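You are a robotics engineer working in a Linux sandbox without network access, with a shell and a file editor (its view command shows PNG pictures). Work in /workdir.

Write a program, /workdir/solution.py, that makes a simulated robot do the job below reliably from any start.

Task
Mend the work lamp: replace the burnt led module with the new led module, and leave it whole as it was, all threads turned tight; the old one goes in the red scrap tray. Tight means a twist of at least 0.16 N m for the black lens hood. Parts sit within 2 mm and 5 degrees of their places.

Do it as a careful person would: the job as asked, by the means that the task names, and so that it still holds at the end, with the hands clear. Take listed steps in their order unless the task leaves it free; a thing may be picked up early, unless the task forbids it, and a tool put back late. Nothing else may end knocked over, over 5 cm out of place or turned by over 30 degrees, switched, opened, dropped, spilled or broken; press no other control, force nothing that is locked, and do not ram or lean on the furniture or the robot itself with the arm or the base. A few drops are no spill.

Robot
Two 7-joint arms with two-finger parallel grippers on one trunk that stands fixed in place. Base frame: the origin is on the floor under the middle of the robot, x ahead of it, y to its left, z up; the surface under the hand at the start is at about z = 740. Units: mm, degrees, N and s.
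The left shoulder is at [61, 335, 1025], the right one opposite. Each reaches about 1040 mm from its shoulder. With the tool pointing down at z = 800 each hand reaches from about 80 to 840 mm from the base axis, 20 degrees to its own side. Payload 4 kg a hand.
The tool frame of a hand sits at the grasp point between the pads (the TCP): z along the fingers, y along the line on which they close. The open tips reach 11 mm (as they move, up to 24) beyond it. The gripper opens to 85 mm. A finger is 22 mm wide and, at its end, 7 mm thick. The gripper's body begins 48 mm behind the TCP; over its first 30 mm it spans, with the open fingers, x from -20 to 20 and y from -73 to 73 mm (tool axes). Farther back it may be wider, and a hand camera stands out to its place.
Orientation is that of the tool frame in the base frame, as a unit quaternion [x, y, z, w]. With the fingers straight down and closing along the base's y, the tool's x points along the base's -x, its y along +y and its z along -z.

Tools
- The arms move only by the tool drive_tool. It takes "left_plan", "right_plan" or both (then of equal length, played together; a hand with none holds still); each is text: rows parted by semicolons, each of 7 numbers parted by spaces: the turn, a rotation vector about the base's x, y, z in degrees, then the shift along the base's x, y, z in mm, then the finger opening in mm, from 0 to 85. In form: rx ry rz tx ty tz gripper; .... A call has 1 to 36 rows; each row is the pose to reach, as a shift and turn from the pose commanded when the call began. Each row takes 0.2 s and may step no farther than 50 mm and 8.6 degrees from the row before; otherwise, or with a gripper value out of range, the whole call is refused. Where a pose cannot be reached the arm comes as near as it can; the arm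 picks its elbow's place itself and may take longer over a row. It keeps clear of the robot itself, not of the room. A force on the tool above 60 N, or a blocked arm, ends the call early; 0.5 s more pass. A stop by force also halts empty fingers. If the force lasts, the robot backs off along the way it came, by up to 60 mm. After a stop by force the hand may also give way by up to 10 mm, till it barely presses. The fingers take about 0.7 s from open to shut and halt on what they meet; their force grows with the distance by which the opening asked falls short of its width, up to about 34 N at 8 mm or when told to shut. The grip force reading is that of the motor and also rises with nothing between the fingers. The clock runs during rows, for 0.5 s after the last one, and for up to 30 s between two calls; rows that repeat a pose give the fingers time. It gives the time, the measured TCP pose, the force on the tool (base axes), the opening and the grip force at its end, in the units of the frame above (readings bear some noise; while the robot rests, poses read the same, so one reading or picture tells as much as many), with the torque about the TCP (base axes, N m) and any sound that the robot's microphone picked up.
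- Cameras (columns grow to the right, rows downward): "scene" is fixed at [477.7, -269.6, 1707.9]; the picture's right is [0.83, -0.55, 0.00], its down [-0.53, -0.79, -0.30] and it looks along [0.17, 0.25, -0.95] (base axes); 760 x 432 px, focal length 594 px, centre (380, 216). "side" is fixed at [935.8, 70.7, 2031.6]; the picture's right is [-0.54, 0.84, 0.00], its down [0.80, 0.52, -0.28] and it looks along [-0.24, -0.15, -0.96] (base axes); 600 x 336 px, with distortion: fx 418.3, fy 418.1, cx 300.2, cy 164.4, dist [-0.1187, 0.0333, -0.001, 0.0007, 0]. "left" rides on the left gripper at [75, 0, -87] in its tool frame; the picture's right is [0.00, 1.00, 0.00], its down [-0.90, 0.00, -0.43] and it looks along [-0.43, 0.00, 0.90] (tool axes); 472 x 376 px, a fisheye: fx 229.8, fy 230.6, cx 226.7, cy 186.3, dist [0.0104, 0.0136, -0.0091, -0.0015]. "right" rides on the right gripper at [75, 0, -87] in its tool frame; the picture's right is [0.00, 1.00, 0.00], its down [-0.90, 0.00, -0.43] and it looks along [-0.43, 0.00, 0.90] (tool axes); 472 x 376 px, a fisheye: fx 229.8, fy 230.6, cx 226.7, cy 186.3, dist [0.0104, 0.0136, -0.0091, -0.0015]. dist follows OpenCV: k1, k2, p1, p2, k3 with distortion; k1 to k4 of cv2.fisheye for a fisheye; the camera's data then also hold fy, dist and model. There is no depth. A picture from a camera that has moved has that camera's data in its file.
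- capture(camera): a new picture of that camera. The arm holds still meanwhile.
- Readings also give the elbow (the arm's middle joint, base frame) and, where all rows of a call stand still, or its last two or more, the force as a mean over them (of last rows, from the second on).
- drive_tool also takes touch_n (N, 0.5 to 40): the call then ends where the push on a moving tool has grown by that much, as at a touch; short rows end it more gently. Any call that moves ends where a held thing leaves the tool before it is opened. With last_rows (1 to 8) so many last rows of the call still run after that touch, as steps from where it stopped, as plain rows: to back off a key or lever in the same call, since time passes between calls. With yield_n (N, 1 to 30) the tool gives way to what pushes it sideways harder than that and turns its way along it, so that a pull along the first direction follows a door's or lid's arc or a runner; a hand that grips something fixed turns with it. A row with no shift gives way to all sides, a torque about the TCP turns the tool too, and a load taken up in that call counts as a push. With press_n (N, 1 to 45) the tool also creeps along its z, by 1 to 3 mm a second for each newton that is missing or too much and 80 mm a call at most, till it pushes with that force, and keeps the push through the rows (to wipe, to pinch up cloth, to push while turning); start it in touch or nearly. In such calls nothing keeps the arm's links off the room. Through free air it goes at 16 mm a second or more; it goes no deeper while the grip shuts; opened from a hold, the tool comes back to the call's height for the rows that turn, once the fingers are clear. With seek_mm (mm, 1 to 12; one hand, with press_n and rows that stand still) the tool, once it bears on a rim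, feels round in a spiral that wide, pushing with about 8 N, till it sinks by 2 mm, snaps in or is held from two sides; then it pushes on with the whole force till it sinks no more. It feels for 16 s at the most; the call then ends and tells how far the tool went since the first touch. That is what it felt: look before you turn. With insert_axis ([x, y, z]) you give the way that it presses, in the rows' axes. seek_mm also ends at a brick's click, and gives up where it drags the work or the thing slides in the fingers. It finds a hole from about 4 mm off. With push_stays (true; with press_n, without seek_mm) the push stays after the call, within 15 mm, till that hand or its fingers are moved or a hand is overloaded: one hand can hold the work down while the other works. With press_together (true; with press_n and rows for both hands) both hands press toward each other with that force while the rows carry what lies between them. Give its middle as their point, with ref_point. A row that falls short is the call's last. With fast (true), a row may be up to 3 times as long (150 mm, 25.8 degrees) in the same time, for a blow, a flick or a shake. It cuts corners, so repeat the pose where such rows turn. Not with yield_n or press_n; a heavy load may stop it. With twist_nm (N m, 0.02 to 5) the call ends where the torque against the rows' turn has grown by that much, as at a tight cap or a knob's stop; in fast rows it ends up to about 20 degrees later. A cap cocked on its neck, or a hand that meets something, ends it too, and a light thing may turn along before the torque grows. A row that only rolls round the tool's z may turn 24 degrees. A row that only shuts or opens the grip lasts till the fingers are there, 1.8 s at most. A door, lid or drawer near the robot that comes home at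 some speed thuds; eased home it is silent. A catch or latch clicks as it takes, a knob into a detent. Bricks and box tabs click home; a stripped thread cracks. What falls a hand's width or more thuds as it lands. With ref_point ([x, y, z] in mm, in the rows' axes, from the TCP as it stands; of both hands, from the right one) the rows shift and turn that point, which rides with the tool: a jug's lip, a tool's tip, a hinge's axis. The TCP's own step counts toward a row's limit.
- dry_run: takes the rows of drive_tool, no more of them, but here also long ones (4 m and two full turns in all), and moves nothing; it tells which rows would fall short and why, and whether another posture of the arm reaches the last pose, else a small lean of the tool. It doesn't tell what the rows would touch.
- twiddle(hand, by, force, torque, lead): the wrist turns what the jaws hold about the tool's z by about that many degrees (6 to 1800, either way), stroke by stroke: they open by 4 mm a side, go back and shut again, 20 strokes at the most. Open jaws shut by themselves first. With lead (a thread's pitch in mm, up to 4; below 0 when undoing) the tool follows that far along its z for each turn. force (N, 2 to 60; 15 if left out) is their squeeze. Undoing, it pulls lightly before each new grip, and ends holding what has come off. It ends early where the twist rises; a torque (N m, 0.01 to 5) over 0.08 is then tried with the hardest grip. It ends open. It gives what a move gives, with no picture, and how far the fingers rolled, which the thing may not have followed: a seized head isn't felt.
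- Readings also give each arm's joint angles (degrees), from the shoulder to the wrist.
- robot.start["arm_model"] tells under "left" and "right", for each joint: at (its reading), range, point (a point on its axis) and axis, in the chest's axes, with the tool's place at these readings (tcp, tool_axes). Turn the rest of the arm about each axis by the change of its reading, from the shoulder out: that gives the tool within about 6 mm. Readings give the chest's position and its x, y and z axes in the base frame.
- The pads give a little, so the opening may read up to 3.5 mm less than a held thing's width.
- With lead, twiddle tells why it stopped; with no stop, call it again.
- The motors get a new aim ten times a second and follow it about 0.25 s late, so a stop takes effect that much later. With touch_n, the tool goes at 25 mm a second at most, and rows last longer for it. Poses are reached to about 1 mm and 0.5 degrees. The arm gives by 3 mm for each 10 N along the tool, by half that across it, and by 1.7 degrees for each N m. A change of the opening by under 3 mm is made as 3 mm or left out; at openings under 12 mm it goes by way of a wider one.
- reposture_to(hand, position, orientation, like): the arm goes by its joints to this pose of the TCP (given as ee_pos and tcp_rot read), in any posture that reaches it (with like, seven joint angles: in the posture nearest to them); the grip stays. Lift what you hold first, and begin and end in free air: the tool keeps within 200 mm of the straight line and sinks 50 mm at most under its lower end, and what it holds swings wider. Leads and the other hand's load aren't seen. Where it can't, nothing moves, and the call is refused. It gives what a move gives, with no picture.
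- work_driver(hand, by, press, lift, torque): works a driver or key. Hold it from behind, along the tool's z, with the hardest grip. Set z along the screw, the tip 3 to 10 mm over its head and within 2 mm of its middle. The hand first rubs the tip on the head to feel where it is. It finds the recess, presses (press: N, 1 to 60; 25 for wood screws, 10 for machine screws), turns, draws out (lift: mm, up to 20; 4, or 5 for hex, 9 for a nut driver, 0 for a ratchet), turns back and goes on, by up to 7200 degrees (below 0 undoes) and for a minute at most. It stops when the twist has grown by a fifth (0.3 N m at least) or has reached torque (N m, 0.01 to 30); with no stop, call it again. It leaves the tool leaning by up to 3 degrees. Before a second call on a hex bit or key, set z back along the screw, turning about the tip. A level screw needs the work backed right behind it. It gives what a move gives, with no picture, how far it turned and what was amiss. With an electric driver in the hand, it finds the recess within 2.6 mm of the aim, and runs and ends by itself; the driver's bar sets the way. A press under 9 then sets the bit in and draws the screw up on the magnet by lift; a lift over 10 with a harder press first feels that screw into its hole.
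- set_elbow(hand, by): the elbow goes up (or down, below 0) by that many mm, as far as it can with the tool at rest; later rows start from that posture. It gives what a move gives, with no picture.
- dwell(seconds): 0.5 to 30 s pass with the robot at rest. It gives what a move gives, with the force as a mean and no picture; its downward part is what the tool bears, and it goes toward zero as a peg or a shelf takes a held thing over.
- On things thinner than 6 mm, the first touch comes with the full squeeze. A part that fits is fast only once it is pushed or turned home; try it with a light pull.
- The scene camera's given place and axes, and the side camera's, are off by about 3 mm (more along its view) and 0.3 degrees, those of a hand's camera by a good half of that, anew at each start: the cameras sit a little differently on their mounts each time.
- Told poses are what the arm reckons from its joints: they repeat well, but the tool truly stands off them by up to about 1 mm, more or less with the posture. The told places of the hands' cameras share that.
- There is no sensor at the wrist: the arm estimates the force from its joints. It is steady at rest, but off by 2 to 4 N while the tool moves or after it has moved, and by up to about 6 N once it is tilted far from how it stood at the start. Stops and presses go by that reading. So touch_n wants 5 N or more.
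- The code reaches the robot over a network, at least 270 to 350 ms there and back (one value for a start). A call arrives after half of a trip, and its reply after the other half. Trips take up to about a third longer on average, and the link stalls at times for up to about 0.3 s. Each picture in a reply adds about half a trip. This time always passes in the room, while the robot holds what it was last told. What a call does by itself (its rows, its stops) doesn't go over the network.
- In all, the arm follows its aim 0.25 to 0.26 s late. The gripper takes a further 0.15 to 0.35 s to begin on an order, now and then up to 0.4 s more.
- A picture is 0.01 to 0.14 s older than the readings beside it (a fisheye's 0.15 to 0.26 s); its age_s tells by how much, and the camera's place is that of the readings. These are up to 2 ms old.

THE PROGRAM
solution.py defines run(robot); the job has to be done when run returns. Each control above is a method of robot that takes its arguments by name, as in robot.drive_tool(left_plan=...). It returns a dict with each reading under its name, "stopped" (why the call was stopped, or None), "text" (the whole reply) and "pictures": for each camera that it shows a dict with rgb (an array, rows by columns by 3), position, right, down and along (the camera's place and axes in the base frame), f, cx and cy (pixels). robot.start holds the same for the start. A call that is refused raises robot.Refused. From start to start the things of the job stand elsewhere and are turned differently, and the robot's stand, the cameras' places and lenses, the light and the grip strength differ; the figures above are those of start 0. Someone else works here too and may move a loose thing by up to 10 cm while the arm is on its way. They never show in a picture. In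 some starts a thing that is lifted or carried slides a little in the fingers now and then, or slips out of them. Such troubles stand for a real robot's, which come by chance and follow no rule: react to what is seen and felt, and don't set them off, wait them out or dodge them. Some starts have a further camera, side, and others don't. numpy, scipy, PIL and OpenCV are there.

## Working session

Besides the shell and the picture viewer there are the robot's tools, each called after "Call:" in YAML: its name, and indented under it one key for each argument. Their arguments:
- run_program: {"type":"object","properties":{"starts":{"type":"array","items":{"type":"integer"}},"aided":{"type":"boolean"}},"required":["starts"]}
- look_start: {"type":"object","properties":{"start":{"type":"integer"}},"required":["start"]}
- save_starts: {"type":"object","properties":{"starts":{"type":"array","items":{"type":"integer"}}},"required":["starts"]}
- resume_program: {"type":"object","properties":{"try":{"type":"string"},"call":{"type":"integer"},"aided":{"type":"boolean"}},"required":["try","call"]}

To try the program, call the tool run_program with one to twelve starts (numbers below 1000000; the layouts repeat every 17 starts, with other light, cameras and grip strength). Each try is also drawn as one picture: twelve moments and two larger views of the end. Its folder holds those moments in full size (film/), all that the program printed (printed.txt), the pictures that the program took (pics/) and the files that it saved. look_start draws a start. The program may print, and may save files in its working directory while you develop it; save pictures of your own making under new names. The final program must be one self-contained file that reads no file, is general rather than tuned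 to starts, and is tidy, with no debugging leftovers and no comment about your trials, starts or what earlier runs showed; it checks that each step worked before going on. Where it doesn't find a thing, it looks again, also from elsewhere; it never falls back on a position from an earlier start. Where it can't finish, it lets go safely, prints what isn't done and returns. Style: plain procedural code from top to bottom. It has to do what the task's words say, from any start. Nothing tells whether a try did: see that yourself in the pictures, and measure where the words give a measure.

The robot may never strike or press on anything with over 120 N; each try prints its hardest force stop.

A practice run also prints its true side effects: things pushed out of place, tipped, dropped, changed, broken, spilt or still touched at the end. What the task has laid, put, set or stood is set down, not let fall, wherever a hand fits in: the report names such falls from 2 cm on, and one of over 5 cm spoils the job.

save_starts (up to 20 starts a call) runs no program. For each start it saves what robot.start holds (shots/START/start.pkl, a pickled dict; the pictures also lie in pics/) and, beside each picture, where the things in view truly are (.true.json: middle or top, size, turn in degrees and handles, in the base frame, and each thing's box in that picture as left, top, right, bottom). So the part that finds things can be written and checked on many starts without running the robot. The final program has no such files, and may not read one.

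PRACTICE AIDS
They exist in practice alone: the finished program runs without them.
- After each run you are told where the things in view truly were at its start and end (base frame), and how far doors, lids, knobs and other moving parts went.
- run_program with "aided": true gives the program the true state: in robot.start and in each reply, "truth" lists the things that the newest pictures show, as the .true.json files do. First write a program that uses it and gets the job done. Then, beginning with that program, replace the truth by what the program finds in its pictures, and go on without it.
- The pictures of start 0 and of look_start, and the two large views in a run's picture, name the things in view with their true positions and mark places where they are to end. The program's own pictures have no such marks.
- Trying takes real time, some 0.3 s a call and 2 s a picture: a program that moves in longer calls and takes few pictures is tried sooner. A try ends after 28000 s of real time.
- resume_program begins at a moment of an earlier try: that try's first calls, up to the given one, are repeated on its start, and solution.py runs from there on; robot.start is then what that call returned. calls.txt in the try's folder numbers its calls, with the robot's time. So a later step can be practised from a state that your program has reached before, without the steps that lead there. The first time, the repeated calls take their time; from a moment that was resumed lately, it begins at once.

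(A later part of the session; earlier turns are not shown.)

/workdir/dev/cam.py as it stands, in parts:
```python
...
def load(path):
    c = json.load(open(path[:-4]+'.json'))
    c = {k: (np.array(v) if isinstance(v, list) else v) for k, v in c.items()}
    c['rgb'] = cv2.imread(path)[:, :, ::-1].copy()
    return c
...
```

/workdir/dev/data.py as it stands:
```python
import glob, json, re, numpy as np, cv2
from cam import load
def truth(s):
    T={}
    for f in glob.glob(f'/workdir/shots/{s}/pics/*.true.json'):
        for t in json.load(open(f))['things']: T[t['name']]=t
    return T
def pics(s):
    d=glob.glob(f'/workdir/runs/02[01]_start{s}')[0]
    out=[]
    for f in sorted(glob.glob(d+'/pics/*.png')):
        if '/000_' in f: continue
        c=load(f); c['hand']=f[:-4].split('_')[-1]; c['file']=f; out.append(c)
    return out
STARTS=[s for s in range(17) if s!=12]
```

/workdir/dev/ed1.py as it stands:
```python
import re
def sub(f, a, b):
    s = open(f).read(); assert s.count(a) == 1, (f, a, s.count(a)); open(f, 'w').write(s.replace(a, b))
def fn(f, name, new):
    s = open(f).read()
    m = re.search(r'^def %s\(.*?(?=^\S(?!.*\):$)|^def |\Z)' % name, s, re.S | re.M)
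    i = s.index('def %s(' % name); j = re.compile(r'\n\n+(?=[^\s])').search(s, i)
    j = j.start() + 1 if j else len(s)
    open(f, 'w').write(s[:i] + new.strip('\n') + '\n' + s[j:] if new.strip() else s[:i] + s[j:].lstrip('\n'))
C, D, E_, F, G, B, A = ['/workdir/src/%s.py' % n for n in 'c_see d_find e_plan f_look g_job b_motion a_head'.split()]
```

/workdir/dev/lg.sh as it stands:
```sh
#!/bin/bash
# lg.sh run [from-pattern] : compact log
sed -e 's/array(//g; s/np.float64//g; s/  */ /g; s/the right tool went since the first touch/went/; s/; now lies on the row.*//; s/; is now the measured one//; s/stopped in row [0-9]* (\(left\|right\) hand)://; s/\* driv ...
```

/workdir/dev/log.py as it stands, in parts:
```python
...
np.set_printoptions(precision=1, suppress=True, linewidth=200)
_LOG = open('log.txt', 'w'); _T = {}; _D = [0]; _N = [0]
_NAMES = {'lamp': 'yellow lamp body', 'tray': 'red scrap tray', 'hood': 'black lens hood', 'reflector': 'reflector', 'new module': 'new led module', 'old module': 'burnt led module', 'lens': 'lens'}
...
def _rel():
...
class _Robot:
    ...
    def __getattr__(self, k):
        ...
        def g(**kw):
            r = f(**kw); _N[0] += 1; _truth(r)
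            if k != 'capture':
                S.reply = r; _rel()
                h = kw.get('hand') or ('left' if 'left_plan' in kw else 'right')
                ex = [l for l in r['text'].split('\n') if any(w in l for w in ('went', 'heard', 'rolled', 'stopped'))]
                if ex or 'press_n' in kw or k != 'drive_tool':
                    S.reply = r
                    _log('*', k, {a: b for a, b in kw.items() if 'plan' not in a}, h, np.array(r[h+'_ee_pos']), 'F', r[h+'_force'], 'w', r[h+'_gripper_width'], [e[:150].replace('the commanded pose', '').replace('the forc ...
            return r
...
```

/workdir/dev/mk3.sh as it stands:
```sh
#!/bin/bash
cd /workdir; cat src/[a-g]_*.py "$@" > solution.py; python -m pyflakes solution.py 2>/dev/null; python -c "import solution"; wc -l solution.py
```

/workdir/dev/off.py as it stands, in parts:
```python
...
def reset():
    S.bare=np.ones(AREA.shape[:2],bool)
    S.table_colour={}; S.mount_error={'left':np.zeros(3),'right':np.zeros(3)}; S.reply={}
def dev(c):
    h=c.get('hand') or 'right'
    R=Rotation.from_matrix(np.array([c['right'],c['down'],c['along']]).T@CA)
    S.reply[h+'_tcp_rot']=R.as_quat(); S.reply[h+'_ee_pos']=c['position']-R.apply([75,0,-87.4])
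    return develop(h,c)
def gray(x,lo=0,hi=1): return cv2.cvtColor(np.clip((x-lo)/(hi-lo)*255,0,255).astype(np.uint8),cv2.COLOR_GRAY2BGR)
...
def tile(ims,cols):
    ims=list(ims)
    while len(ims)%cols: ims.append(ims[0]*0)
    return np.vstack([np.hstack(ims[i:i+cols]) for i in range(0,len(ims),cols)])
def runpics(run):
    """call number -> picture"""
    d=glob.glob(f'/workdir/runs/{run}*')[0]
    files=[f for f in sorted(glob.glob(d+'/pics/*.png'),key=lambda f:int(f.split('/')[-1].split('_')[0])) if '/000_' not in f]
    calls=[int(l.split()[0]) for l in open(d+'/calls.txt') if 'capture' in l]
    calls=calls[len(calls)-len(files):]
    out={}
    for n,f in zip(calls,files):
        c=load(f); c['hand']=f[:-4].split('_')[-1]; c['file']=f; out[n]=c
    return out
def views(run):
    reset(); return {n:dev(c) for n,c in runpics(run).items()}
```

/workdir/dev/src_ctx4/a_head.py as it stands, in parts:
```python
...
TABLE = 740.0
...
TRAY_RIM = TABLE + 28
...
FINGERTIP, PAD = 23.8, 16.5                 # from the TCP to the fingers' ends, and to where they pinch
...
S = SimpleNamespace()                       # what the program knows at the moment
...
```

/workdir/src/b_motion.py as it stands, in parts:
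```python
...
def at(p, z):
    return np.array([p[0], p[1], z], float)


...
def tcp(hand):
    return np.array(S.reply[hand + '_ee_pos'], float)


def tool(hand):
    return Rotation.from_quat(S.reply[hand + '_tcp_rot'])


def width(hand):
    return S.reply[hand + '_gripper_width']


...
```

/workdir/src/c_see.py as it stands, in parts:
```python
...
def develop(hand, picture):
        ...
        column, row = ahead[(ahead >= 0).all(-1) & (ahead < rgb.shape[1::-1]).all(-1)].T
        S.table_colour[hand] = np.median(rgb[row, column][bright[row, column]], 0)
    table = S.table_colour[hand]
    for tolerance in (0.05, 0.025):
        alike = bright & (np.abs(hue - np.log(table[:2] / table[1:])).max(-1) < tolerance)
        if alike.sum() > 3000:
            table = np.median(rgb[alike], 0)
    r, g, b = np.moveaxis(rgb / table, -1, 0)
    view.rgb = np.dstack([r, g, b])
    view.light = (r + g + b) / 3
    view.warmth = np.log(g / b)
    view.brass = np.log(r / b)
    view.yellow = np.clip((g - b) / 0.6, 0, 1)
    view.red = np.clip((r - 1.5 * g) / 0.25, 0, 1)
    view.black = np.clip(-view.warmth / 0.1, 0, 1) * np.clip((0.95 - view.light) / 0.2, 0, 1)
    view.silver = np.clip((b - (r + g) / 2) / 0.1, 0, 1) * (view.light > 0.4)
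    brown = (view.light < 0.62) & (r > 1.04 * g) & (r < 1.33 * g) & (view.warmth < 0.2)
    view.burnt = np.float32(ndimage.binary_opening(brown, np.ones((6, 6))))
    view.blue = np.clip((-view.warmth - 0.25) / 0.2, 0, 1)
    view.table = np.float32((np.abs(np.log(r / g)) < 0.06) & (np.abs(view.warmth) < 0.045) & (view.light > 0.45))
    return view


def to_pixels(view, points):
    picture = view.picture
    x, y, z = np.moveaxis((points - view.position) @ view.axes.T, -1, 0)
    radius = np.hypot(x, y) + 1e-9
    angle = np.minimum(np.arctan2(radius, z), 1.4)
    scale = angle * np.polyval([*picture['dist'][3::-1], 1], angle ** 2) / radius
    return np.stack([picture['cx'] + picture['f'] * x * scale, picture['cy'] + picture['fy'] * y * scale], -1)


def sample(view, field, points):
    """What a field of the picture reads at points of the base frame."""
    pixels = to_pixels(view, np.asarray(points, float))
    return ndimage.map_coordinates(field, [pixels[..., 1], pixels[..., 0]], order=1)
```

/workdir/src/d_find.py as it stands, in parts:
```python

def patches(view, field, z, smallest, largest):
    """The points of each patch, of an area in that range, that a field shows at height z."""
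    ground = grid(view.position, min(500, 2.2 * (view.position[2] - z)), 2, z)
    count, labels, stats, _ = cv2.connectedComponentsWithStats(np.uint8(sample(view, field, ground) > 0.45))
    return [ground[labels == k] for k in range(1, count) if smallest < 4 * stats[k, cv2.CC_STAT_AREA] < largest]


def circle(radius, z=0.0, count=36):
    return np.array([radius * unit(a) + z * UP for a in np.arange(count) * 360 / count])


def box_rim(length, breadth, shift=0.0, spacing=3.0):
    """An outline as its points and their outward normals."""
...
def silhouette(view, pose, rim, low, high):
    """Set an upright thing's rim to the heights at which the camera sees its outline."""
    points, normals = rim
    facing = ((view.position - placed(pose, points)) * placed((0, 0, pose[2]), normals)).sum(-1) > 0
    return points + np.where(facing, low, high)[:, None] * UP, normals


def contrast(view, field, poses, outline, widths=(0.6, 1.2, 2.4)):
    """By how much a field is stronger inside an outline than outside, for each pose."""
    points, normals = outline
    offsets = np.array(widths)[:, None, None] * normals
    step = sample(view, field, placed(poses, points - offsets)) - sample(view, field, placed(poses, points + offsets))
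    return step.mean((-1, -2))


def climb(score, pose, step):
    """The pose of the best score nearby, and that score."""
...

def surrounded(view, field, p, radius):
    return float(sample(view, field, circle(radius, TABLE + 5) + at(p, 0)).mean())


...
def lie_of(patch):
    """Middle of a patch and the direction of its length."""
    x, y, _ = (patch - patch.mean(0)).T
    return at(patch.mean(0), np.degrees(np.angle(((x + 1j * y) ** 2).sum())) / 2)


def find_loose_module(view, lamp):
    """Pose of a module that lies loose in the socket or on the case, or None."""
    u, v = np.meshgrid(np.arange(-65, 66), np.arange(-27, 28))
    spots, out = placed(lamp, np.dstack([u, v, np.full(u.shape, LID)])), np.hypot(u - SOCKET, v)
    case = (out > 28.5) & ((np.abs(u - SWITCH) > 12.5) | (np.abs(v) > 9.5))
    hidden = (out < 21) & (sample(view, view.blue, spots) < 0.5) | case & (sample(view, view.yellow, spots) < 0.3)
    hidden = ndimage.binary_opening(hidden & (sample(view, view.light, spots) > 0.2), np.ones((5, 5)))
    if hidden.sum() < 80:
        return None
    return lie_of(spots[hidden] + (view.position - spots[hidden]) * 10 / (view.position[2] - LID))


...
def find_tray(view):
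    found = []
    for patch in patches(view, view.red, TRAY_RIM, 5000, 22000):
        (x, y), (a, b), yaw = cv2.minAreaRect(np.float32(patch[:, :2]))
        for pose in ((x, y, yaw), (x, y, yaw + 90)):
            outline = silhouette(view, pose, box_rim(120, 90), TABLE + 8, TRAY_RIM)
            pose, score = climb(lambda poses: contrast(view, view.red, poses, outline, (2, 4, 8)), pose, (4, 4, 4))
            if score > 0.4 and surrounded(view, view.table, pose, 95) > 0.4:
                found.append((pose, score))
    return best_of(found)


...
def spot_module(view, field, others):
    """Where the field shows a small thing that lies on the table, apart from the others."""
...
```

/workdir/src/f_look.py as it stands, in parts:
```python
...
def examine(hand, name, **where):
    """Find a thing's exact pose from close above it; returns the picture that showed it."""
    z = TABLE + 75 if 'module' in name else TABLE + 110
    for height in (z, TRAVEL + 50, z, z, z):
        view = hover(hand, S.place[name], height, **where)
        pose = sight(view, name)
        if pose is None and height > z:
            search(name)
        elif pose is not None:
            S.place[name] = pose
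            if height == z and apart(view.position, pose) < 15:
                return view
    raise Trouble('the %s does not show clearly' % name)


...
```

Call:
run_program:
  starts: [17,20,21,23,24,27,28,30]
  aided: true

```text
start 17: the program ran to its end; ended at 830 s after 338 calls; force stops 0; side effects: none; picture: runs/038_start17/film.png
truly, at the start (base frame, mm): yellow lamp body middle [729.0, -153.0, 765.0], turned -62.0 degrees; reflector middle [745.0, -183.0, 797.0], turned -62.0 degrees; lens middle [745.0, -183.0, 818.0], turned -62.0 degrees; new led module middle [588.0, -145.0, 750.0], turned -157.0 degrees; black lens hood middle [745.0, -183.0, 801.0], turned -62.0 degrees; burnt led module middle [745.0, -183.0, 788.0], turned -62.0 degrees; scrap tray top [598.0, 127.0, 744.0], turned -103.0 degrees; red scrap tray middle [598.0, 127.0, 754.0], turned -103.0 degrees
truly, at the end (base frame, mm): yellow lamp body middle [728.0, -153.0, 765.0], turned -63.0 degrees; reflector middle [744.0, -183.0, 797.0], turned -42.0 degrees; lens middle [744.0, -184.0, 818.0], turned -42.0 degrees; new led module middle [744.0, -183.0, 788.0], turned 117.0 degrees; black lens hood middle [744.0, -183.0, 801.0], turned 4.0 degrees; burnt led module middle [611.0, 139.0, 754.0], turned -75.0 degrees; scrap tray top [599.0, 127.0, 744.0], turned -103.0 degrees; red scrap tray middle [599.0, 127.0, 754.0], turned -103.0 degrees
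The lamp is mended.

start 20: the program ran to its end; ended at 729 s after 284 calls; force stops 0; side effects: none; picture: runs/038_start20/film.png
truly, at the start (base frame, mm): yellow lamp body middle [555.0, -85.0, 765.0], turned -113.0 degrees; reflector middle [542.0, -117.0, 797.0], turned -113.0 degrees; lens middle [542.0, -117.0, 818.0], turned -113.0 degrees; new led module middle [421.0, -361.0, 750.0], turned 148.0 degrees; black lens hood middle [542.0, -117.0, 801.0], turned -113.0 degrees; burnt led module middle [542.0, -117.0, 788.0], turned -113.0 degrees; scrap tray top [448.0, 121.0, 744.0], turned -94.0 degrees; red scrap tray middle [448.0, 121.0, 754.0], turned -94.0 degrees; work lamp leaflet middle [766.0, -286.0, 873.0], turned -91.0 degrees
truly, at the end (base frame, mm): yellow lamp body middle [557.0, -87.0, 765.0], turned -113.0 degrees; reflector middle [544.0, -118.0, 797.0], turned -104.0 degrees; lens middle [544.0, -118.0, 818.0], turned -103.0 degrees; new led module middle [544.0, -118.0, 788.0], turned 67.0 degrees; black lens hood middle [544.0, -118.0, 801.0], turned -32.0 degrees; burnt led module middle [462.0, 122.0, 754.0], turned 100.0 degrees; scrap tray top [449.0, 121.0, 744.0], turned -94.0 degrees; red scrap tray middle [449.0, 121.0, 754.0], turned -94.0 degrees; work lamp leaflet middle [766.0, -286.0, 873.0], turned -91.0 degrees
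The lamp is mended.

start 21: the program ran to its end; ended at 816 s after 329 calls; force stops 0; side effects: none; picture: runs/038_start21/film.png
truly, at the start (base frame, mm): yellow lamp body middle [604.0, -98.0, 765.0], turned -74.0 degrees; reflector middle [613.0, -130.0, 797.0], turned -74.0 degrees; lens middle [613.0, -130.0, 818.0], turned -74.0 degrees; new led module middle [686.0, 50.0, 750.0], turned -156.0 degrees; black lens hood middle [613.0, -130.0, 801.0], turned -74.0 degrees; burnt led module middle [613.0, -130.0, 788.0], turned -74.0 degrees; scrap tray top [670.0, 302.0, 744.0], turned -119.0 degrees; red scrap tray middle [670.0, 302.0, 754.0], turned -119.0 degrees
truly, at the end (base frame, mm): yellow lamp body middle [604.0, -98.0, 765.0], turned -73.0 degrees; reflector middle [613.0, -130.0, 797.0], turned -53.0 degrees; lens middle [613.0, -130.0, 818.0], turned -54.0 degrees; new led module middle [614.0, -131.0, 788.0], turned 107.0 degrees; black lens hood middle [614.0, -131.0, 801.0], turned 11.0 degrees; burnt led module middle [675.0, 313.0, 754.0], turned -57.0 degrees; scrap tray top [670.0, 302.0, 744.0], turned -119.0 degrees; red scrap tray middle [670.0, 302.0, 754.0], turned -119.0 degrees
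The lamp is mended.

start 23: the program ran to its end; ended at 815 s after 329 calls; force stops 0; side effects: none; picture: runs/038_start23/film.png
truly, at the start (base frame, mm): yellow lamp body middle [612.0, -67.0, 765.0], turned -135.0 degrees; reflector middle [588.0, -91.0, 797.0], turned -135.0 degrees; lens middle [588.0, -91.0, 818.0], turned -135.0 degrees; new led module middle [770.0, -78.0, 750.0], turned -117.0 degrees; black lens hood middle [588.0, -91.0, 801.0], turned -135.0 degrees; burnt led module middle [588.0, -91.0, 788.0], turned -135.0 degrees; scrap tray top [574.0, 179.0, 744.0], turned -124.0 degrees; red scrap tray middle [574.0, 179.0, 754.0], turned -124.0 degrees; work lamp leaflet middle [943.0, -208.0, 873.0], turned -78.0 degrees
truly, at the end (base frame, mm): yellow lamp body middle [612.0, -67.0, 765.0], turned -134.0 degrees; reflector middle [588.0, -92.0, 797.0], turned -121.0 degrees; lens middle [588.0, -92.0, 818.0], turned -120.0 degrees; new led module middle [589.0, -92.0, 788.0], turned 46.0 degrees; black lens hood middle [589.0, -92.0, 801.0], turned -38.0 degrees; burnt led module middle [584.0, 192.0, 754.0], turned -70.0 degrees; scrap tray top [574.0, 179.0, 744.0], turned -124.0 degrees; red scrap tray middle [574.0, 179.0, 754.0], turned -124.0 degrees
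The lamp is mended.

start 24: the program ran to its end; ended at 405 s after 215 calls; force stops 0; side effects: none; picture: runs/038_start24/film.png
truly, at the start (base frame, mm): yellow lamp body middle [459.0, -69.0, 765.0], turned -85.0 degrees; reflector middle [462.0, -102.0, 797.0], turned -85.0 degrees; lens middle [462.0, -102.0, 818.0], turned -85.0 degrees; new led module middle [659.0, -335.0, 750.0], turned -30.0 degrees; black lens hood middle [462.0, -102.0, 801.0], turned -85.0 degrees; burnt led module middle [462.0, -102.0, 788.0], turned -85.0 degrees; scrap tray top [692.0, 63.0, 744.0], turned -28.0 degrees; work lamp leaflet middle [844.0, -293.0, 873.0], turned -96.0 degrees; red scrap tray middle [692.0, 63.0, 754.0], turned -28.0 degrees
truly, at the end (base frame, mm): yellow lamp body middle [462.0, -67.0, 765.0], turned -85.0 degrees; reflector middle [423.0, -404.0, 755.0], turned -83.0 degrees; lens middle [423.0, -404.0, 776.0], turned -83.0 degrees; new led module middle [659.0, -335.0, 750.0], turned -30.0 degrees; black lens hood middle [424.0, -286.0, 758.0], turned 17.0 degrees; burnt led module middle [703.0, 75.0, 754.0], turned -76.0 degrees; scrap tray top [692.0, 63.0, 744.0], turned -28.0 degrees
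Trouble: the tray does not show clearly.
Trouble: the tray does not show clearly.
Trouble: the tray does not show clearly.
Trouble: the tray does not show clearly.
Trouble: the tray does not show clearly.
Stopped: too many attempts.
Not done: scrap old module, plug in new module, put back reflector, put back hood, put back lamp.

start 27: the program ran to its end; ended at 728 s after 282 calls; force stops 0; side effects: none; picture: runs/038_start27/film.png
truly, at the start (base frame, mm): yellow lamp body middle [563.0, -55.0, 765.0], turned -119.0 degrees; reflector middle [547.0, -84.0, 797.0], turned -119.0 degrees; lens middle [547.0, -84.0, 818.0], turned -119.0 degrees; new led module middle [443.0, -204.0, 750.0], turned -113.0 degrees; black lens hood middle [547.0, -84.0, 801.0], turned -119.0 degrees; burnt led module middle [547.0, -84.0, 788.0], turned -119.0 degrees; scrap tray top [549.0, 209.0, 744.0], turned -102.0 degrees; red scrap tray middle [549.0, 209.0, 754.0], turned -102.0 degrees
truly, at the end (base frame, mm): yellow lamp body middle [563.0, -53.0, 765.0], turned -118.0 degrees; reflector middle [548.0, -83.0, 797.0], turned -114.0 degrees; lens middle [547.0, -83.0, 818.0], turned -116.0 degrees; new led module middle [547.0, -83.0, 788.0], turned -118.0 degrees; black lens hood middle [547.0, -83.0, 801.0], turned -138.0 degrees; burnt led module middle [558.0, 216.0, 754.0], turned -70.0 degrees; scrap tray top [549.0, 209.0, 744.0], turned -102.0 degrees; red scrap tray middle [549.0, 209.0, 754.0], turned -102.0 degrees
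The lamp is mended.

start 28: the program ran to its end; ended at 134 s after 76 calls; force stops 0; side effects: none; picture: runs/038_start28/film.png
truly, at the start (base frame, mm): yellow lamp body middle [671.0, 91.0, 765.0], turned -117.0 degrees; reflector middle [656.0, 61.0, 797.0], turned -117.0 degrees; lens middle [656.0, 61.0, 818.0], turned -117.0 degrees; new led module middle [622.0, 197.0, 750.0], turned 57.0 degrees; black lens hood middle [656.0, 61.0, 801.0], turned -117.0 degrees; burnt led module middle [656.0, 61.0, 788.0], turned -117.0 degrees; scrap tray top [481.0, 251.0, 744.0], turned -59.0 degrees; red scrap tray middle [481.0, 251.0, 754.0], turned -59.0 degrees; work lamp leaflet middle [884.0, -137.0, 873.0], turned -90.0 degrees
truly, at the end (base frame, mm): yellow lamp body middle [671.0, 91.0, 765.0], turned -117.0 degrees; reflector middle [656.0, 61.0, 797.0], turned -117.0 degrees; lens middle [656.0, 61.0, 818.0], turned -117.0 degrees; new led module middle [622.0, 197.0, 750.0], turned 57.0 degrees; black lens hood middle [656.0, 61.0, 801.0], turned -117.0 degrees; burnt led module middle [656.0, 61.0, 788.0], turned -117.0 degrees; scrap tray top [481.0, 251.0, 744.0], turned -59.0 degrees; red scrap tray middle [481.0, 251.0, 754.0], turned -59.0 degrees
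Trouble: the left hand does not reach [691.  69. 875.].
Trouble: the left hand does not reach [691.  69. 875.].
Trouble: the left hand does not reach [690.  69. 875.].
Trouble: the left hand does not reach [690.  68. 875.].
Trouble: the left hand does not reach [690.  69. 875.].
Stopped: too many attempts.
Not done: take off hood, take off reflector, scrap old module, plug in new module, put back reflector, put back hood, put back lamp.

start 30: the program ran to its end; ended at 1002 s after 446 calls; force stops 0; side effects: none; picture: runs/038_start30/film.png
truly, at the start (base frame, mm): yellow lamp body middle [725.0, -81.0, 765.0], turned -105.0 degrees; reflector middle [716.0, -114.0, 797.0], turned -105.0 degrees; lens middle [716.0, -114.0, 818.0], turned -105.0 degrees; new led module middle [581.0, 30.0, 750.0], turned -36.0 degrees; black lens hood middle [716.0, -114.0, 801.0], turned -105.0 degrees; burnt led module middle [716.0, -114.0, 788.0], turned -105.0 degrees; scrap tray top [622.0, 166.0, 744.0], turned -64.0 degrees; red scrap tray middle [622.0, 166.0, 754.0], turned -64.0 degrees
truly, at the end (base frame, mm): yellow lamp body middle [726.0, -80.0, 765.0], turned -105.0 degrees; reflector middle [716.0, -112.0, 797.0], turned -106.0 degrees; lens middle [717.0, -113.0, 818.0], turned -106.0 degrees; new led module middle [717.0, -112.0, 788.0], turned 75.0 degrees; black lens hood middle [717.0, -113.0, 801.0], turned -157.0 degrees; burnt led module middle [630.0, 178.0, 754.0], turned -71.0 degrees; scrap tray top [622.0, 166.0, 744.0], turned -64.0 degrees; red scrap tray middle [622.0, 166.0, 754.0], turned -64.0 degrees
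Trouble: the new module is no longer where it was.
Trouble: the new module is no longer where it was.
Trouble: the new module is no longer where it was.
Trouble: the new module is no longer where it was.
The lamp is mended.
```

```bash
cd /workdir && dev/lg.sh 038_start24 | grep -A9 -m1 "confirm left tray" | cut -c1-170; echo; dev/lg.sh 038_start28 | head -14 | cut -c1-170; echo; dev/lg.sh 038_start30 | grep -B4 '!!' | head -24| cut -c1-170; for s in 17 20 21 23 27 30; do echo $s $(dev/lg.sh 038_start$s | grep -e 'land ' -e fit_pins -e SLID -e TORQ| sed 's/.*land.*->/L/; s/.*fit_pins.*->/P/; s/.*SLID/SLID/' | cut -c1-60 | tr -d ' '); done
```

```text
 275.6 #105 confirm left tray 18 -> ('true', ([692, 63, 754], -28, 0))
 279.3 #107 {'touch_n': 6} left [688.1 64.1 775.9] F [1, 0, 2.1] w 20.1 [" TOUCH
 301.7 #127 !! TROUBLE the tray does not show clearly
 301.7 #127 get_clear
 308.8 #131 scrap_old_module
 326.7 #148 !! TROUBLE the tray does not show clearly
 326.7 #148 get_clear
 333.3 #152 scrap_old_module
 349.9 #169 !! TROUBLE the tray does not show clearly
 349.9 #169 get_clear

 0.0 #0 survey
 23.2 #10 take_off_hood
 23.2 #10 hold_lamp
 32.6 #14 examine left lamp -> ([ 669.1, 89.5, -117.7]), 'true', ([671, 91, 765], -117, 0))
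 38.3 #17 SHORT left [690.5 68.7 875. ] [-5. 0. 0.] miss 53 skew 86 [175.5, -73.1, 95.2, 58, 72.9, 94.6, 45.9]
 39.4 #18 SHORT left [690.5 68.7 875. ] [-5. 0. 0.] miss 52 skew 84 [175.2, -73.1, 94.9, 58.5, 73.1, 94.2, 47.7]
 40.5 #19 SHORT left [690.5 68.7 875. ] [-5. 0. 0.] miss 51 skew 82 [175.3, -73.2, 94.8, 58, 73.3, 94.4, 50]
 41.5 #20 SHORT left [690.5 68.7 875. ] [-5. 0. 0.] miss 50 skew 80 [175.4, -73.4, 94.7, 57.5, 73.5, 94.5, 52.4]
 42.6 #21 SHORT left [690.5 68.7 875. ] [-5. 0. 0.] miss 49 skew 78 [175.5, -73.5, 94.6, 57, 73.7, 94.7, 54.7]
 42.6 #21 !! TROUBLE the left hand does not reach [691. 69. 875.]
 42.6 #21 get_clear
 48.5 #24 take_off_hood
 48.5 #24 hold_lamp
 53.9 #27 examine left lamp -> ([ 668.9, 89.5, -117.7]), 'true', ([671, 91, 765], -117, 0))

 402.4 #165 examine_lying left -> (True, [569.1, 5.3, 42.8]))
 402.4 #165 calibrate left new module -> [-0.9 -0.1 0. ]
 409.5 #169 examine left new module -> ([569.4, 4.3, 51. ]), 'true', ([568, 3, 750], -47, 90))
 409.5 #169 examine_lying left -> (True, [569.6, 4. , 44.1]))
 417.2 #173 !! TROUBLE the new module is no longer where it was
--
 442.4 #190 examine_lying right -> (True, [568.4, 4.9, 43.9]))
 442.4 #190 calibrate left new module -> [-0.9 -0.1 0. ]
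 453.9 #195 examine left new module -> ([569.3, 4.4, 72.8]), 'true', ([568, 3, 750], -47, 90))
 453.9 #195 examine_lying left -> (True, [569.2, 4.4, 43.6]))
 462.2 #199 !! TROUBLE the new module is no longer where it was
--
 487.3 #216 examine_lying right -> (True, [568.2, 5. , 43.6]))
 487.3 #216 calibrate left new module -> [-0.9 -0.1 0. ]
 498.8 #221 examine left new module -> ([569.3, 4.5, 75.3]), 'true', ([568, 3, 750], -47, 90))
 498.8 #221 examine_lying left -> (True, [569.3, 4.5, 43.3]))
 507.2 #225 !! TROUBLE the new module is no longer where it was
--
 532.3 #242 examine_lying right -> (True, [568.2, 5. , 44.8]))
 532.3 #242 calibrate left new module -> [-0.9 -0.1 0. ]
 542.4 #247 examine left new module -> ([569.2, 3.9, 48.9]), 'true', ([568, 3, 750], -47, 90))
 542.4 #247 examine_lying left -> (True, [569.3, 3.9, 44. ]))
 551.7 #252 !! TROUBLE the new module is no longer where it was
17 P(1,[2.,24.,170.]),'true',(-11),0) SLIDrightnewmodule[0.4-0.926.1-1.11.]at[642.-1 P(4,[-0.9,-0.1,-2.3]),'true',(-1),1) L[-0.14,0.48,-1.7]
20 SLIDrightnewmodule[1.9-0.316.777.90.]at[424.-8. SLIDrightnewmodule[1.20.316.684.90.]at[424.-8. P(1,[-2.4,24.,164.]),'true',(-16),0) P(4,[0.1,0.1,-0.3]),'true',(-1),0) L[-0.06,-0.06,-2.4]
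21 P(1,[-1.4,24.,6.]),'true',(5),1) P(4,[-0.3,-0.1,-1.3]),'true',(-1),1) L[0.18,0.31,-2.1]
23 P(1,[0.4,24.,6.]),'true',(6),2) P(4,[0.,0.3,0.]),'true',(0),1) L[-0.15,0.72,-0.8]
27 P(1,[3.2,-23.6,0.]),'true',(1),3) SLIDrightnewmodule[0.70.626.511.83.]at[480.-12 SLIDrightnewmodule[-1.0.126.212.3.]at[547.-85.9 SLIDrightnewmodule[0.80.426.212.3.]at[547.-84. P(4,[0.6,0.1,10.2]),'true',(12),3) SLIDrightnewmodule[-0.80.626.812.3.]at[548.-85. L[-0.71,-0.54,-0.5] L[0.39,0.56,-0.9] SLIDrightnewmodule[0.30.626.711.0.]at[547.-85. SLIDrighthood[0.6-0.31.5-145.30.]at[546.-85.876
30 SLIDrightnewmodule[-0.4-0.316.594.290.]at[568.4. SLIDrightnewmodule[-0.80.116.3100.290.]at[568.4 P(1,[-0.4,-3.3,6.5]),'true',(6),1) P(4,[-1.2,-0.3,-1.2]),'true',(-1),1) L[0.5,0.01,-0.3]
```

```bash
cd /workdir && python - <<'E'
import pickle,glob
for s in range(17):
    d=pickle.load(open(f'shots/{s}/start.pkl','rb'))
    print(s,[round(x) for x in d['left_ee_pos']],[round(x) for x in d['left_joint angles']],[round(x) for x in d['right_ee_pos']],[round(x) for x in d['right_joint angles']])
E
head -18 runs/038_start28/calls.txt | cut -c1-150; ls runs/038_start28; cat dev/kin.py | head -40
```

```text
0 [443, 122, 1081] [8, 20, -30, 79, 10, 84, 142] [540, -385, 993] [32, 40, 71, 84, -37, 83, -141]
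1 [454, 71, 1046] [22, 24, -17, 77, 7, 80, 141] [502, -416, 1074] [29, 28, 66, 80, -25, 88, -145]
2 [534, 99, 996] [11, 35, -28, 71, 16, 78, 142] [476, -262, 1082] [-35, 34, -80, 81, 33, 92, 139]
3 [522, 153, 1039] [-2, 32, -41, 73, 20, 83, 143] [517, -370, 992] [38, 38, 74, 89, -37, 81, -140]
4 [508, 193, 1041] [-7, 27, -38, 78, 17, 80, 149] [478, -258, 1034] [-34, 33, -72, 87, 31, 83, 141]
5 [473, 267, 1064] [-29, 24, -56, 84, 20, 82, 153] [441, -130, 1100] [3, 20, -36, 77, 12, 87, 142]
6 [510, 186, 1002] [-4, 28, -35, 83, 16, 74, 148] [530, -335, 1015] [-38, 39, -68, 81, 36, 84, 150]
7 [457, 52, 1016] [23, 27, -20, 79, 9, 76, 138] [461, -350, 1026] [46, 23, 69, 95, -22, 77, -153]
8 [457, 53, 1012] [22, 27, -20, 79, 9, 75, 138] [508, -367, 1039] [30, 25, 54, 85, -21, 80, -155]
9 [465, 281, 1070] [-36, 25, -65, 85, 23, 84, 151] [427, -170, 1096] [-10, 17, -46, 82, 12, 86, 144]
10 [524, 145, 1037] [0, 32, -38, 72, 19, 82, 143] [481, -253, 1063] [-33, 35, -77, 82, 34, 89, 138]
11 [451, 304, 1076] [-46, 30, -81, 87, 30, 88, 146] [536, -83, 991] [13, 36, -27, 70, 16, 78, 142]
12 [442, 126, 1052] [8, 20, -28, 84, 9, 79, 143] [483, -250, 1023] [-31, 33, -69, 88, 31, 80, 140]
13 [446, 108, 1057] [8, 22, -33, 81, 12, 81, 139] [498, -219, 1062] [-20, 29, -57, 78, 24, 85, 144]
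14 [458, 33, 996] [30, 28, -11, 79, 6, 73, 139] [540, -319, 992] [-30, 36, -56, 82, 30, 77, 154]
15 [519, 162, 1026] [4, 28, -27, 76, 12, 78, 150] [528, -338, 1006] [-38, 39, -68, 83, 36, 82, 150]
16 [519, 262, 1014] [-31, 42, -75, 82, 41, 86, 137] [450, -91, 1060] [20, 22, -18, 78, 6, 81, 143]
1 4.7 s drive_tool
2 8.8 s drive_tool
3 9.1 s capture
4 12.5 s drive_tool
5 12.8 s capture
6 16.3 s drive_tool
7 16.7 s capture
8 20.0 s drive_tool
9 23.2 s drive_tool
10 23.6 s capture
11 27.8 s drive_tool
12 30.7 s drive_tool
13 32.6 s drive_tool
14 32.9 s capture
15 34.2 s drive_tool
16 37.3 s drive_tool
17 38.3 s drive_tool
18 39.4 s drive_tool
calls.txt
film
film.png
log.txt
pics
printed.txt
solution.py
import numpy as np, pickle
from scipy.spatial.transform import Rotation as Rot
from scipy.optimize import least_squares
st=pickle.load(open('/workdir/shots/0/start.pkl','rb'))
DOWN = Rot.from_quat([0, 1, 0, 0])
def orient(yaw=0, tilt=0):
    return Rot.from_euler('z', yaw, degrees=True) * Rot.from_euler('y', -tilt, degrees=True) * DOWN
def fk(h,q):
    m=st['arm_model'][h]; R=np.eye(3); t=np.zeros(3); pts=[]; ax=[]
    for i in range(7):
        a=np.array(m['axis'][i]); p=np.array(m['point'][i]); a=a/np.linalg.norm(a)
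        pts.append(R@p+t); ax.append(R@a)
        Q=Rot.from_rotvec(a*np.radians(q[i]-m['at'][i])).as_matrix()
        t=t+R@(p-Q@p); R=R@Q
    c=np.array(st['chest position'])
    return R@np.array(m['tcp'])+t+c, R@np.array(m['tool_axes']).T, np.array(pts)+c, np.array(ax)
def ik(h,p,R,q0,n=60):
    q=np.array(q0,float); Rm=R.as_matrix()
    for _ in range(n):
        x,X,pts,ax=fk(h,q)
        e=np.r_[(p-x)/300,Rot.from_matrix(Rm@X.T).as_rotvec()]
        J=np.vstack([np.cross(ax,x-pts).T/300,ax.T])
        dq=J.T@np.linalg.solve(J@J.T+1e-3*np.eye(6),e)
        q+=np.degrees(dq*min(1,0.2/max(1e-9,np.abs(dq).max())))
        if np.abs(e).max()<1e-4: break
    return q,np.abs(e).max(),pts
if __name__=='__main__':
    np.set_printoptions(precision=0,suppress=True,linewidth=160)
    print(fk('right',[50.0, 53.7, 65.7, 75.6, -48.0, 80.0, -166.3])[:3])
    for h,name,z,yaws,tilt in (('left','hold',775,(-290,-270,-250),-60),('right','insert',795,(250,270,290),-68),('right','vert',795,(90,),0),('right','ins2',795,(70,90,110),35)):
      for x,y in ((450,-170),(450,130),(600,0),(740,-170),(740,130)):
        for yaw in yaws:
            q=np.array(st['arm_model'][h]['at']); p0=fk(h,q)[0]
            for s in np.linspace(0,1,25):
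                q,e,pts=ik(h,p0+(np.array([x,y,z])-p0)*s,orient(yaw*s,tilt*s),q)
            print(name,x,y,yaw,q,round(e,3),'elbow',pts[3],'wrist',pts[5])
```

```bash
cd /workdir/dev && cat > t1.py <<'E'
from off import *
ims=[]
V=views('038_start24')
L=[n for n in V if 104<n<128]; print([(n,V[n].position.round().tolist(),find_tray(V[n])) for n in L])
for n in L[1:3]: ims+= [np.ascontiguousarray(V[n].picture['rgb'][...,::-1])]
V=views('038_start30')
ims+= [np.ascontiguousarray(V[173].picture['rgb'][...,::-1]), gray(V[173].silver)]
cv2.imwrite('m.png',tile(ims,2))
v=V[173]; print(spot_module(v,v.silver,[]),[(lie_of(p),len(p)*4,np.ptp(p,axis=0),surrounded(v,v.table,lie_of(p),27)) for p in patches(v,v.silver,756,20,2000)])
E
python t1.py
```

```text
[(105, [601.0, 46.0, 884.0], array([696.76,  63.33, 152.92])), (113, [691.0, 65.0, 937.0], None), (116, [691.0, 66.0, 1012.0], array([691.36,  65.81, 152.23])), (119, [692.0, 66.0, 937.0], None), (123, [692.0, 66.0, 937.0], None), (127, [692.0, 66.0, 938.0], None)]
[547.32  32.11  66.51] [(array([393.12, 178.57,  87.  ]), 604, array([12., 58.,  0.]), 0.5833333134651184), (array([494.44, -92.82, -49.91]), 656, array([44., 50.,  0.]), 0.5), (array([547.32,  32.11,  66.51]), 196, array([16., 34.,  0.]), 0.8317597508430481), (array([570.13,   4.96,  48.71]), 236, array([16., 16.,  0.]), 0.7777777910232544), (array([ 585.62, -197.52,    4.1 ]), 216, array([28., 12.,  0.]), 0.620004415512085), (array([ 754.16, -138.47,   16.42]), 980, array([40., 30.,  0.]), 0.0)]
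```

View /workdir/dev/m.png

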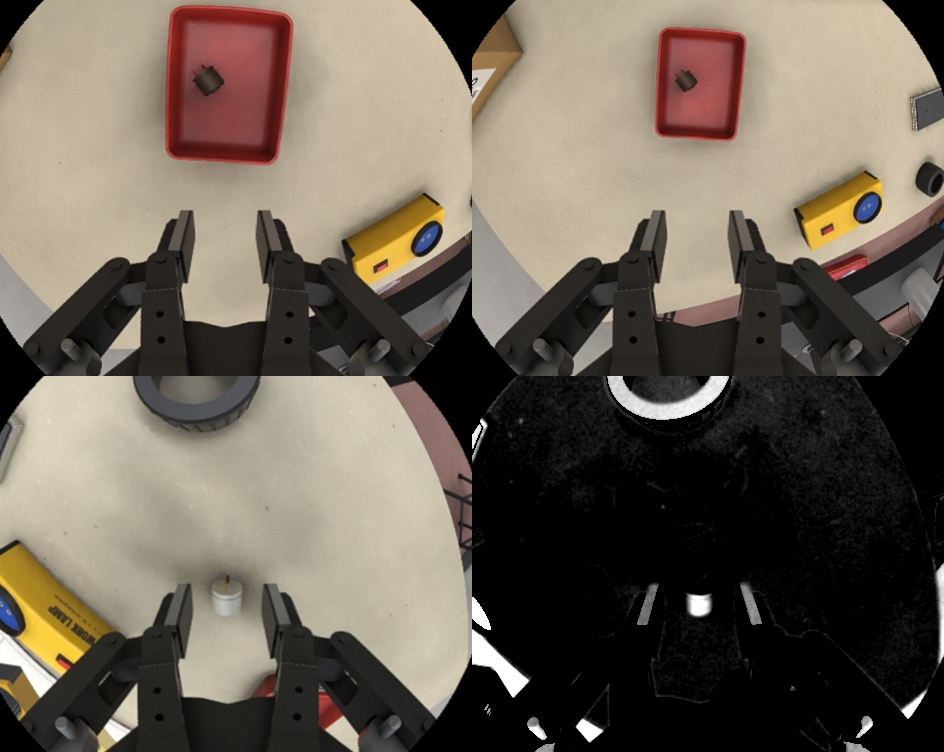

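```bash
cd /workdir/dev && cat > ed2.py <<'E'
from ed1 import *
sub(C, """    view.rgb = np.dstack([r, g, b])
""", """    view.seen = unhidden(view)
    view.rgb = np.dstack([r, g, b])
""")
sub(C, "* (view.light > 0.4)\n", "* (view.light > 0.4) * view.seen\n")
sub(C, "np.ones((6, 6))))", "np.ones((6, 6)))) * view.seen")
sub(C, "def to_pixels(", '''def unhidden(view):
    """The part of the picture that lies within the lens's circle and clear of the hand's own fingers."""
    picture, gap = view.picture, width(view.hand) / 2
    row, column = np.indices(picture['rgb'].shape[:2])
    seen = np.float32(np.hypot(column - picture['cx'], row - picture['cy']) < 1.05 * picture['f'])
    tip = min(FINGERTIP, 40 - 0.66 * gap) + 1
    for side in (-1, 1):
        finger = [(x, side * y, z) for x in (-13, 13)
                  for y, z in ((gap - 1.5, tip), (gap + 10, tip), (gap - 1.5, -48), (gap + 25, -20), (80, -48))]
        pixels = to_pixels(view, tcp(view.hand) + view.tool.apply(finger))
        cv2.fillConvexPoly(seen, cv2.convexHull(np.int32(pixels.round())), 0)
    return seen


def to_pixels(''')
sub(C, "order=1)\n\ndef patches" if False else "def sample(", "def sample(")
sub(D, "\ndef patches(", "\n\ndef patches(")
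fn(D, 'surrounded', '''
def surrounded(view, p, radius):
    """How much of a ring round p, as far as it is seen, is bare table."""
    ring = circle(radius, TABLE + 5) + at(p, 0)
    return sample(view, view.table * view.seen, ring).sum() / max(12, sample(view, view.seen, ring).sum())
''')
s=open(D).read().replace('surrounded(view, view.table, ', 'surrounded(view, '); open(D,'w').write(s)
sub(D, "hidden & (sample(view, view.light, spots) > 0.2)", "hidden & (sample(view, view.seen, spots) > 0.9)")
sub(F, "z = TABLE + 75 if 'module' in name else TABLE + 110", "z = TABLE + (75 if 'module' in name else 130 if name == 'tray' else 110)")
E
python ed2.py && cd .. && python - <<'E'
s=open('/workdir/dev/log.py').read()
s=s.replace("                S.reply = r; _rel()\n","                S.reply = r; _rel()\n                _h = kw.get('hand') or ('left' if 'left_plan' in kw else 'right'); print(_N[0], _h, np.round(tcp(_h)), np.round(S.angles.get(_h, 0)), np.round(r[_h+'_joint angles']), np.round(r[_h+'_elbow']), 'w', width(_h), file=_JO, flush=True)\n")
s=s.replace("_LOG = open('log.txt', 'w');","_LOG = open('log.txt', 'w'); _JO = open('joints.txt', 'w');")
open('/workdir/dev/log.py','w').write(s)
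s=open('/workdir/dev/off.py').read()
s=s.replace("    return develop(h,c)","    S.reply[h+'_gripper_width']=c.get('w',85)\n    return develop(h,c)")
s=s.replace("    out={}\n","    out={}; W={}\n    import os\n    if os.path.exists(d+'/joints.txt'): W=[(int(l.split()[0]),l.split()[1],float(l.split()[-1])) for l in open(d+'/joints.txt')]\n")
s=s.replace("out[n]=c\n","out[n]=c; c['w']=([85]+[w for k,h,w in W if k<n and h==c['hand']])[-1]\n")
open('/workdir/dev/off.py','w').write(s)
E
cat > dev/r1.py <<'E'
def take_off_reflector(): raise SystemExit
def turn_hood(*a, **k): raise SystemExit
def get_clear(): raise SystemExit
E
dev/mk3.sh dev/log.py dev/r1.py; cd dev; cat > t1.py <<'E'
from off import *
ims=[]
P=runpics('038_start24'); reset(); dev(P[min(P)]); 
for n,w in ((min(P),85),(113,37)):
    P[n]['w']=w; v=dev(P[n]); ims.append((v.picture['rgb'][...,::-1]*(0.5+0.5*v.seen[...,None])+ (1-v.seen[...,None])*(0,0,90)).astype(np.uint8)); print(find_tray(v))
P=runpics('038_start30'); P[173]['w']=40; v=dev(P[173]); ims.append((v.picture['rgb'][...,::-1]*(0.5+0.5*v.seen[...,None])+ (1-v.seen[...,None])*(0,0,90)).astype(np.uint8)); print(spot_module(v,v.silver,[]))
cv2.imwrite('m.png',cv2.resize(tile(ims,3),None,fx=0.8,fy=0.8,interpolation=cv2.INTER_AREA))
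E
python t1.py
```

```text
1432 solution.py
None
None
[570.13   4.96  48.71]
```

View /workdir/dev/m.png

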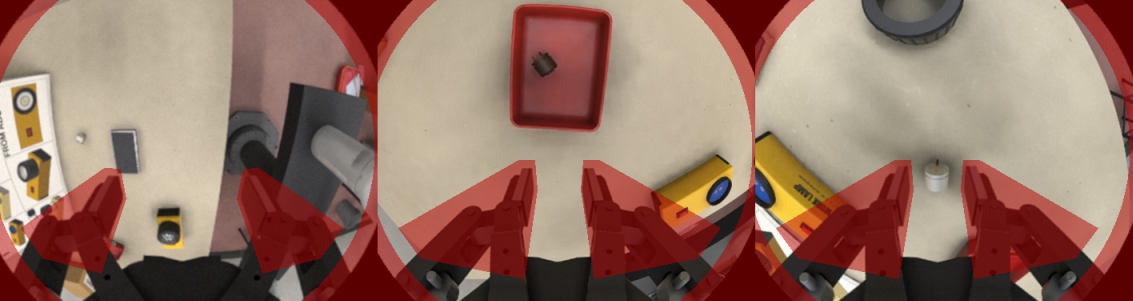

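Call:
run_program:
  starts: [28]
  aided: true

```text
start 28: the program ran to its end; ended at 42 s after 21 calls; force stops 0; side effects: none; picture: runs/039_start28/film.png
truly, at the start (base frame, mm): yellow lamp body middle [671.0, 91.0, 765.0], turned -117.0 degrees; reflector middle [656.0, 61.0, 797.0], turned -117.0 degrees; lens middle [656.0, 61.0, 818.0], turned -117.0 degrees; new led module middle [622.0, 197.0, 750.0], turned 57.0 degrees; black lens hood middle [656.0, 61.0, 801.0], turned -117.0 degrees; burnt led module middle [656.0, 61.0, 788.0], turned -117.0 degrees; scrap tray top [481.0, 251.0, 744.0], turned -59.0 degrees; red scrap tray middle [481.0, 251.0, 754.0], turned -59.0 degrees; work lamp leaflet middle [884.0, -137.0, 873.0], turned -90.0 degrees
truly, at the end (base frame, mm): yellow lamp body middle [671.0, 91.0, 765.0], turned -117.0 degrees; reflector middle [656.0, 61.0, 797.0], turned -117.0 degrees; lens middle [656.0, 61.0, 818.0], turned -117.0 degrees; new led module middle [622.0, 197.0, 750.0], turned 57.0 degrees; black lens hood middle [656.0, 61.0, 801.0], turned -117.0 degrees; burnt led module middle [656.0, 61.0, 788.0], turned -117.0 degrees; scrap tray top [481.0, 251.0, 744.0], turned -59.0 degrees; red scrap tray middle [481.0, 251.0, 754.0], turned -59.0 degrees; work lamp leaflet middle [884.0, -137.0, 873.0], turned -90.0 degrees
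Trouble: the left hand does not reach [691.  69. 875.].
```

```bash
cd /workdir; cat runs/039*/joints.txt | tr -s ' ' | sed 's/\.\([] ]\)/\1/g'
```

```text
1 right [ 468 -299 1004] [210 0 0] [ -4 17 -11 95 3 69 22] [ 179 -345 1428] w 85.3
2 right [ 430 -401 1010] [90 0 0] [ -1 12 12 100 -2 68 -76] [ 146 -337 1437] w 85.3
4 left [ 430 400 1010] [90 0 0] [111 -31 96 102 32 77 67] [ 149 523 1388] w 85.3
6 left [ 581 130 1010] [90 0 0] [173 -47 118 64 41 90 45] [ 363 354 1316] w 85.3
8 left [ 429 400 1011] [90 0 0] [111 -31 96 102 32 76 68] [ 147 521 1390] w 85.3
9 right [ 580 -141 1010] [90 0 0] [ 23 35 6 64 -4 81 -107] [ 286 -240 1368] w 85.3
11 right [ 430 -399 1010] [90 0 0] [ -0 12 13 101 -3 68 -76] [ 145 -336 1437] w 85.3
12 left [602 118 876] [158 0 0] [175 -54 128 72 42 73 -25] [ 399 344 1274] w 85.3
13 left [602 118 851] [158 0 0] [175 -56 128 74 44 70 -26] [ 407 344 1263] w 85.3
15 left [602 118 875] [158 0 0] [175 -55 127 72 43 73 -25] [ 401 343 1271] w 85.3
16 left [644 96 875] [10 0 0] [175 -73 96 58 72 94 44] [ 460 349 1156] w 85.3
17 left [645 96 875] [-5 0 0] [176 -73 96 58 72 94 46] [ 460 349 1155] w 85.3
18 left [647 97 875] [-5 0 0] [175 -73 96 58 72 94 48] [ 460 350 1154] w 85.3
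19 left [648 97 876] [-5 0 0] [176 -73 96 58 73 94 51] [ 460 349 1154] w 85.3
20 left [650 98 876] [-5 0 0] [176 -73 95 57 73 94 53] [ 461 349 1153] w 85.3
21 left [652 98 875] [-5 0 0] [175 -73 95 57 73 94 55] [ 461 351 1152] w 85.3
```

```bash
cd /workdir/dev; cat > t1.py <<'E'
from off import *
import pickle
st=pickle.load(open('/workdir/shots/11/start.pkl','rb'))
for h in ('left','right'): print(h,st['arm_model'][h]['range'],st['arm_model'][h]['point'][:4])
print(st['left_elbow'])
P=runpics('038_start24'); reset(); dev(P[min(P)]); dev([P[n] for n in P if P[n]['hand']=='left'][0])
P[113]['w']=37; view=dev(P[113])
for patch in patches(view, view.red, TRAY_RIM, 1000, 52000):
    (x, y), (a, b), yaw = cv2.minAreaRect(np.float32(patch[:, :2])); print(len(patch)*4,x,y,a,b,yaw)
    for pose in ((x, y, yaw), (x, y, yaw + 90)):
        outline = silhouette(view, pose, box_rim(120, 90), TABLE + 8, TRAY_RIM)
        pose, score = climb(lambda poses: contrast(view, view.red, poses, outline, (2, 4, 8)), pose, (4, 4, 4))
        print(pose,score,surrounded(view,pose,95))
cv2.imwrite('m.png',gray(view.red))
E
python t1.py; grep -h "^4 \|^2 " ../runs/039*/joints.txt | head -0; head -5 ../runs/038_start21/calls.txt
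```

```text
left [[-175.0, 175.0], [-126.0, 126.0], [-175.0, 175.0], [2.0, 145.0], [-175.0, 175.0], [-117.0, 117.0], [-175.0, 175.0]] [[60.0, 330.0, -128.4], [56.1, 333.7, 0.0], [123.9, 414.1, 182.3], [193.3, 485.5, 367.8]]
right [[-175.0, 175.0], [-126.0, 126.0], [-175.0, 175.0], [2.0, 145.0], [-175.0, 175.0], [-117.0, 117.0], [-175.0, 175.0]] [[60.0, -330.0, -128.4], [61.2, -335.2, 0.0], [183.5, -313.3, 169.9], [300.9, -280.2, 341.4]]
[192.9, 486.0, 1393.0]
4900 690.9307250976562 65.59228515625 86.9083023071289 116.06402587890625 62.241458892822266
[703.21  62.65  61.62] 0.2613721489906311 1.0
[690.81  65.75 152.12] 0.8694292902946472 1.0
1 4.7 s drive_tool
2 8.7 s drive_tool
3 9.0 s capture
4 12.6 s drive_tool
5 12.9 s capture
```

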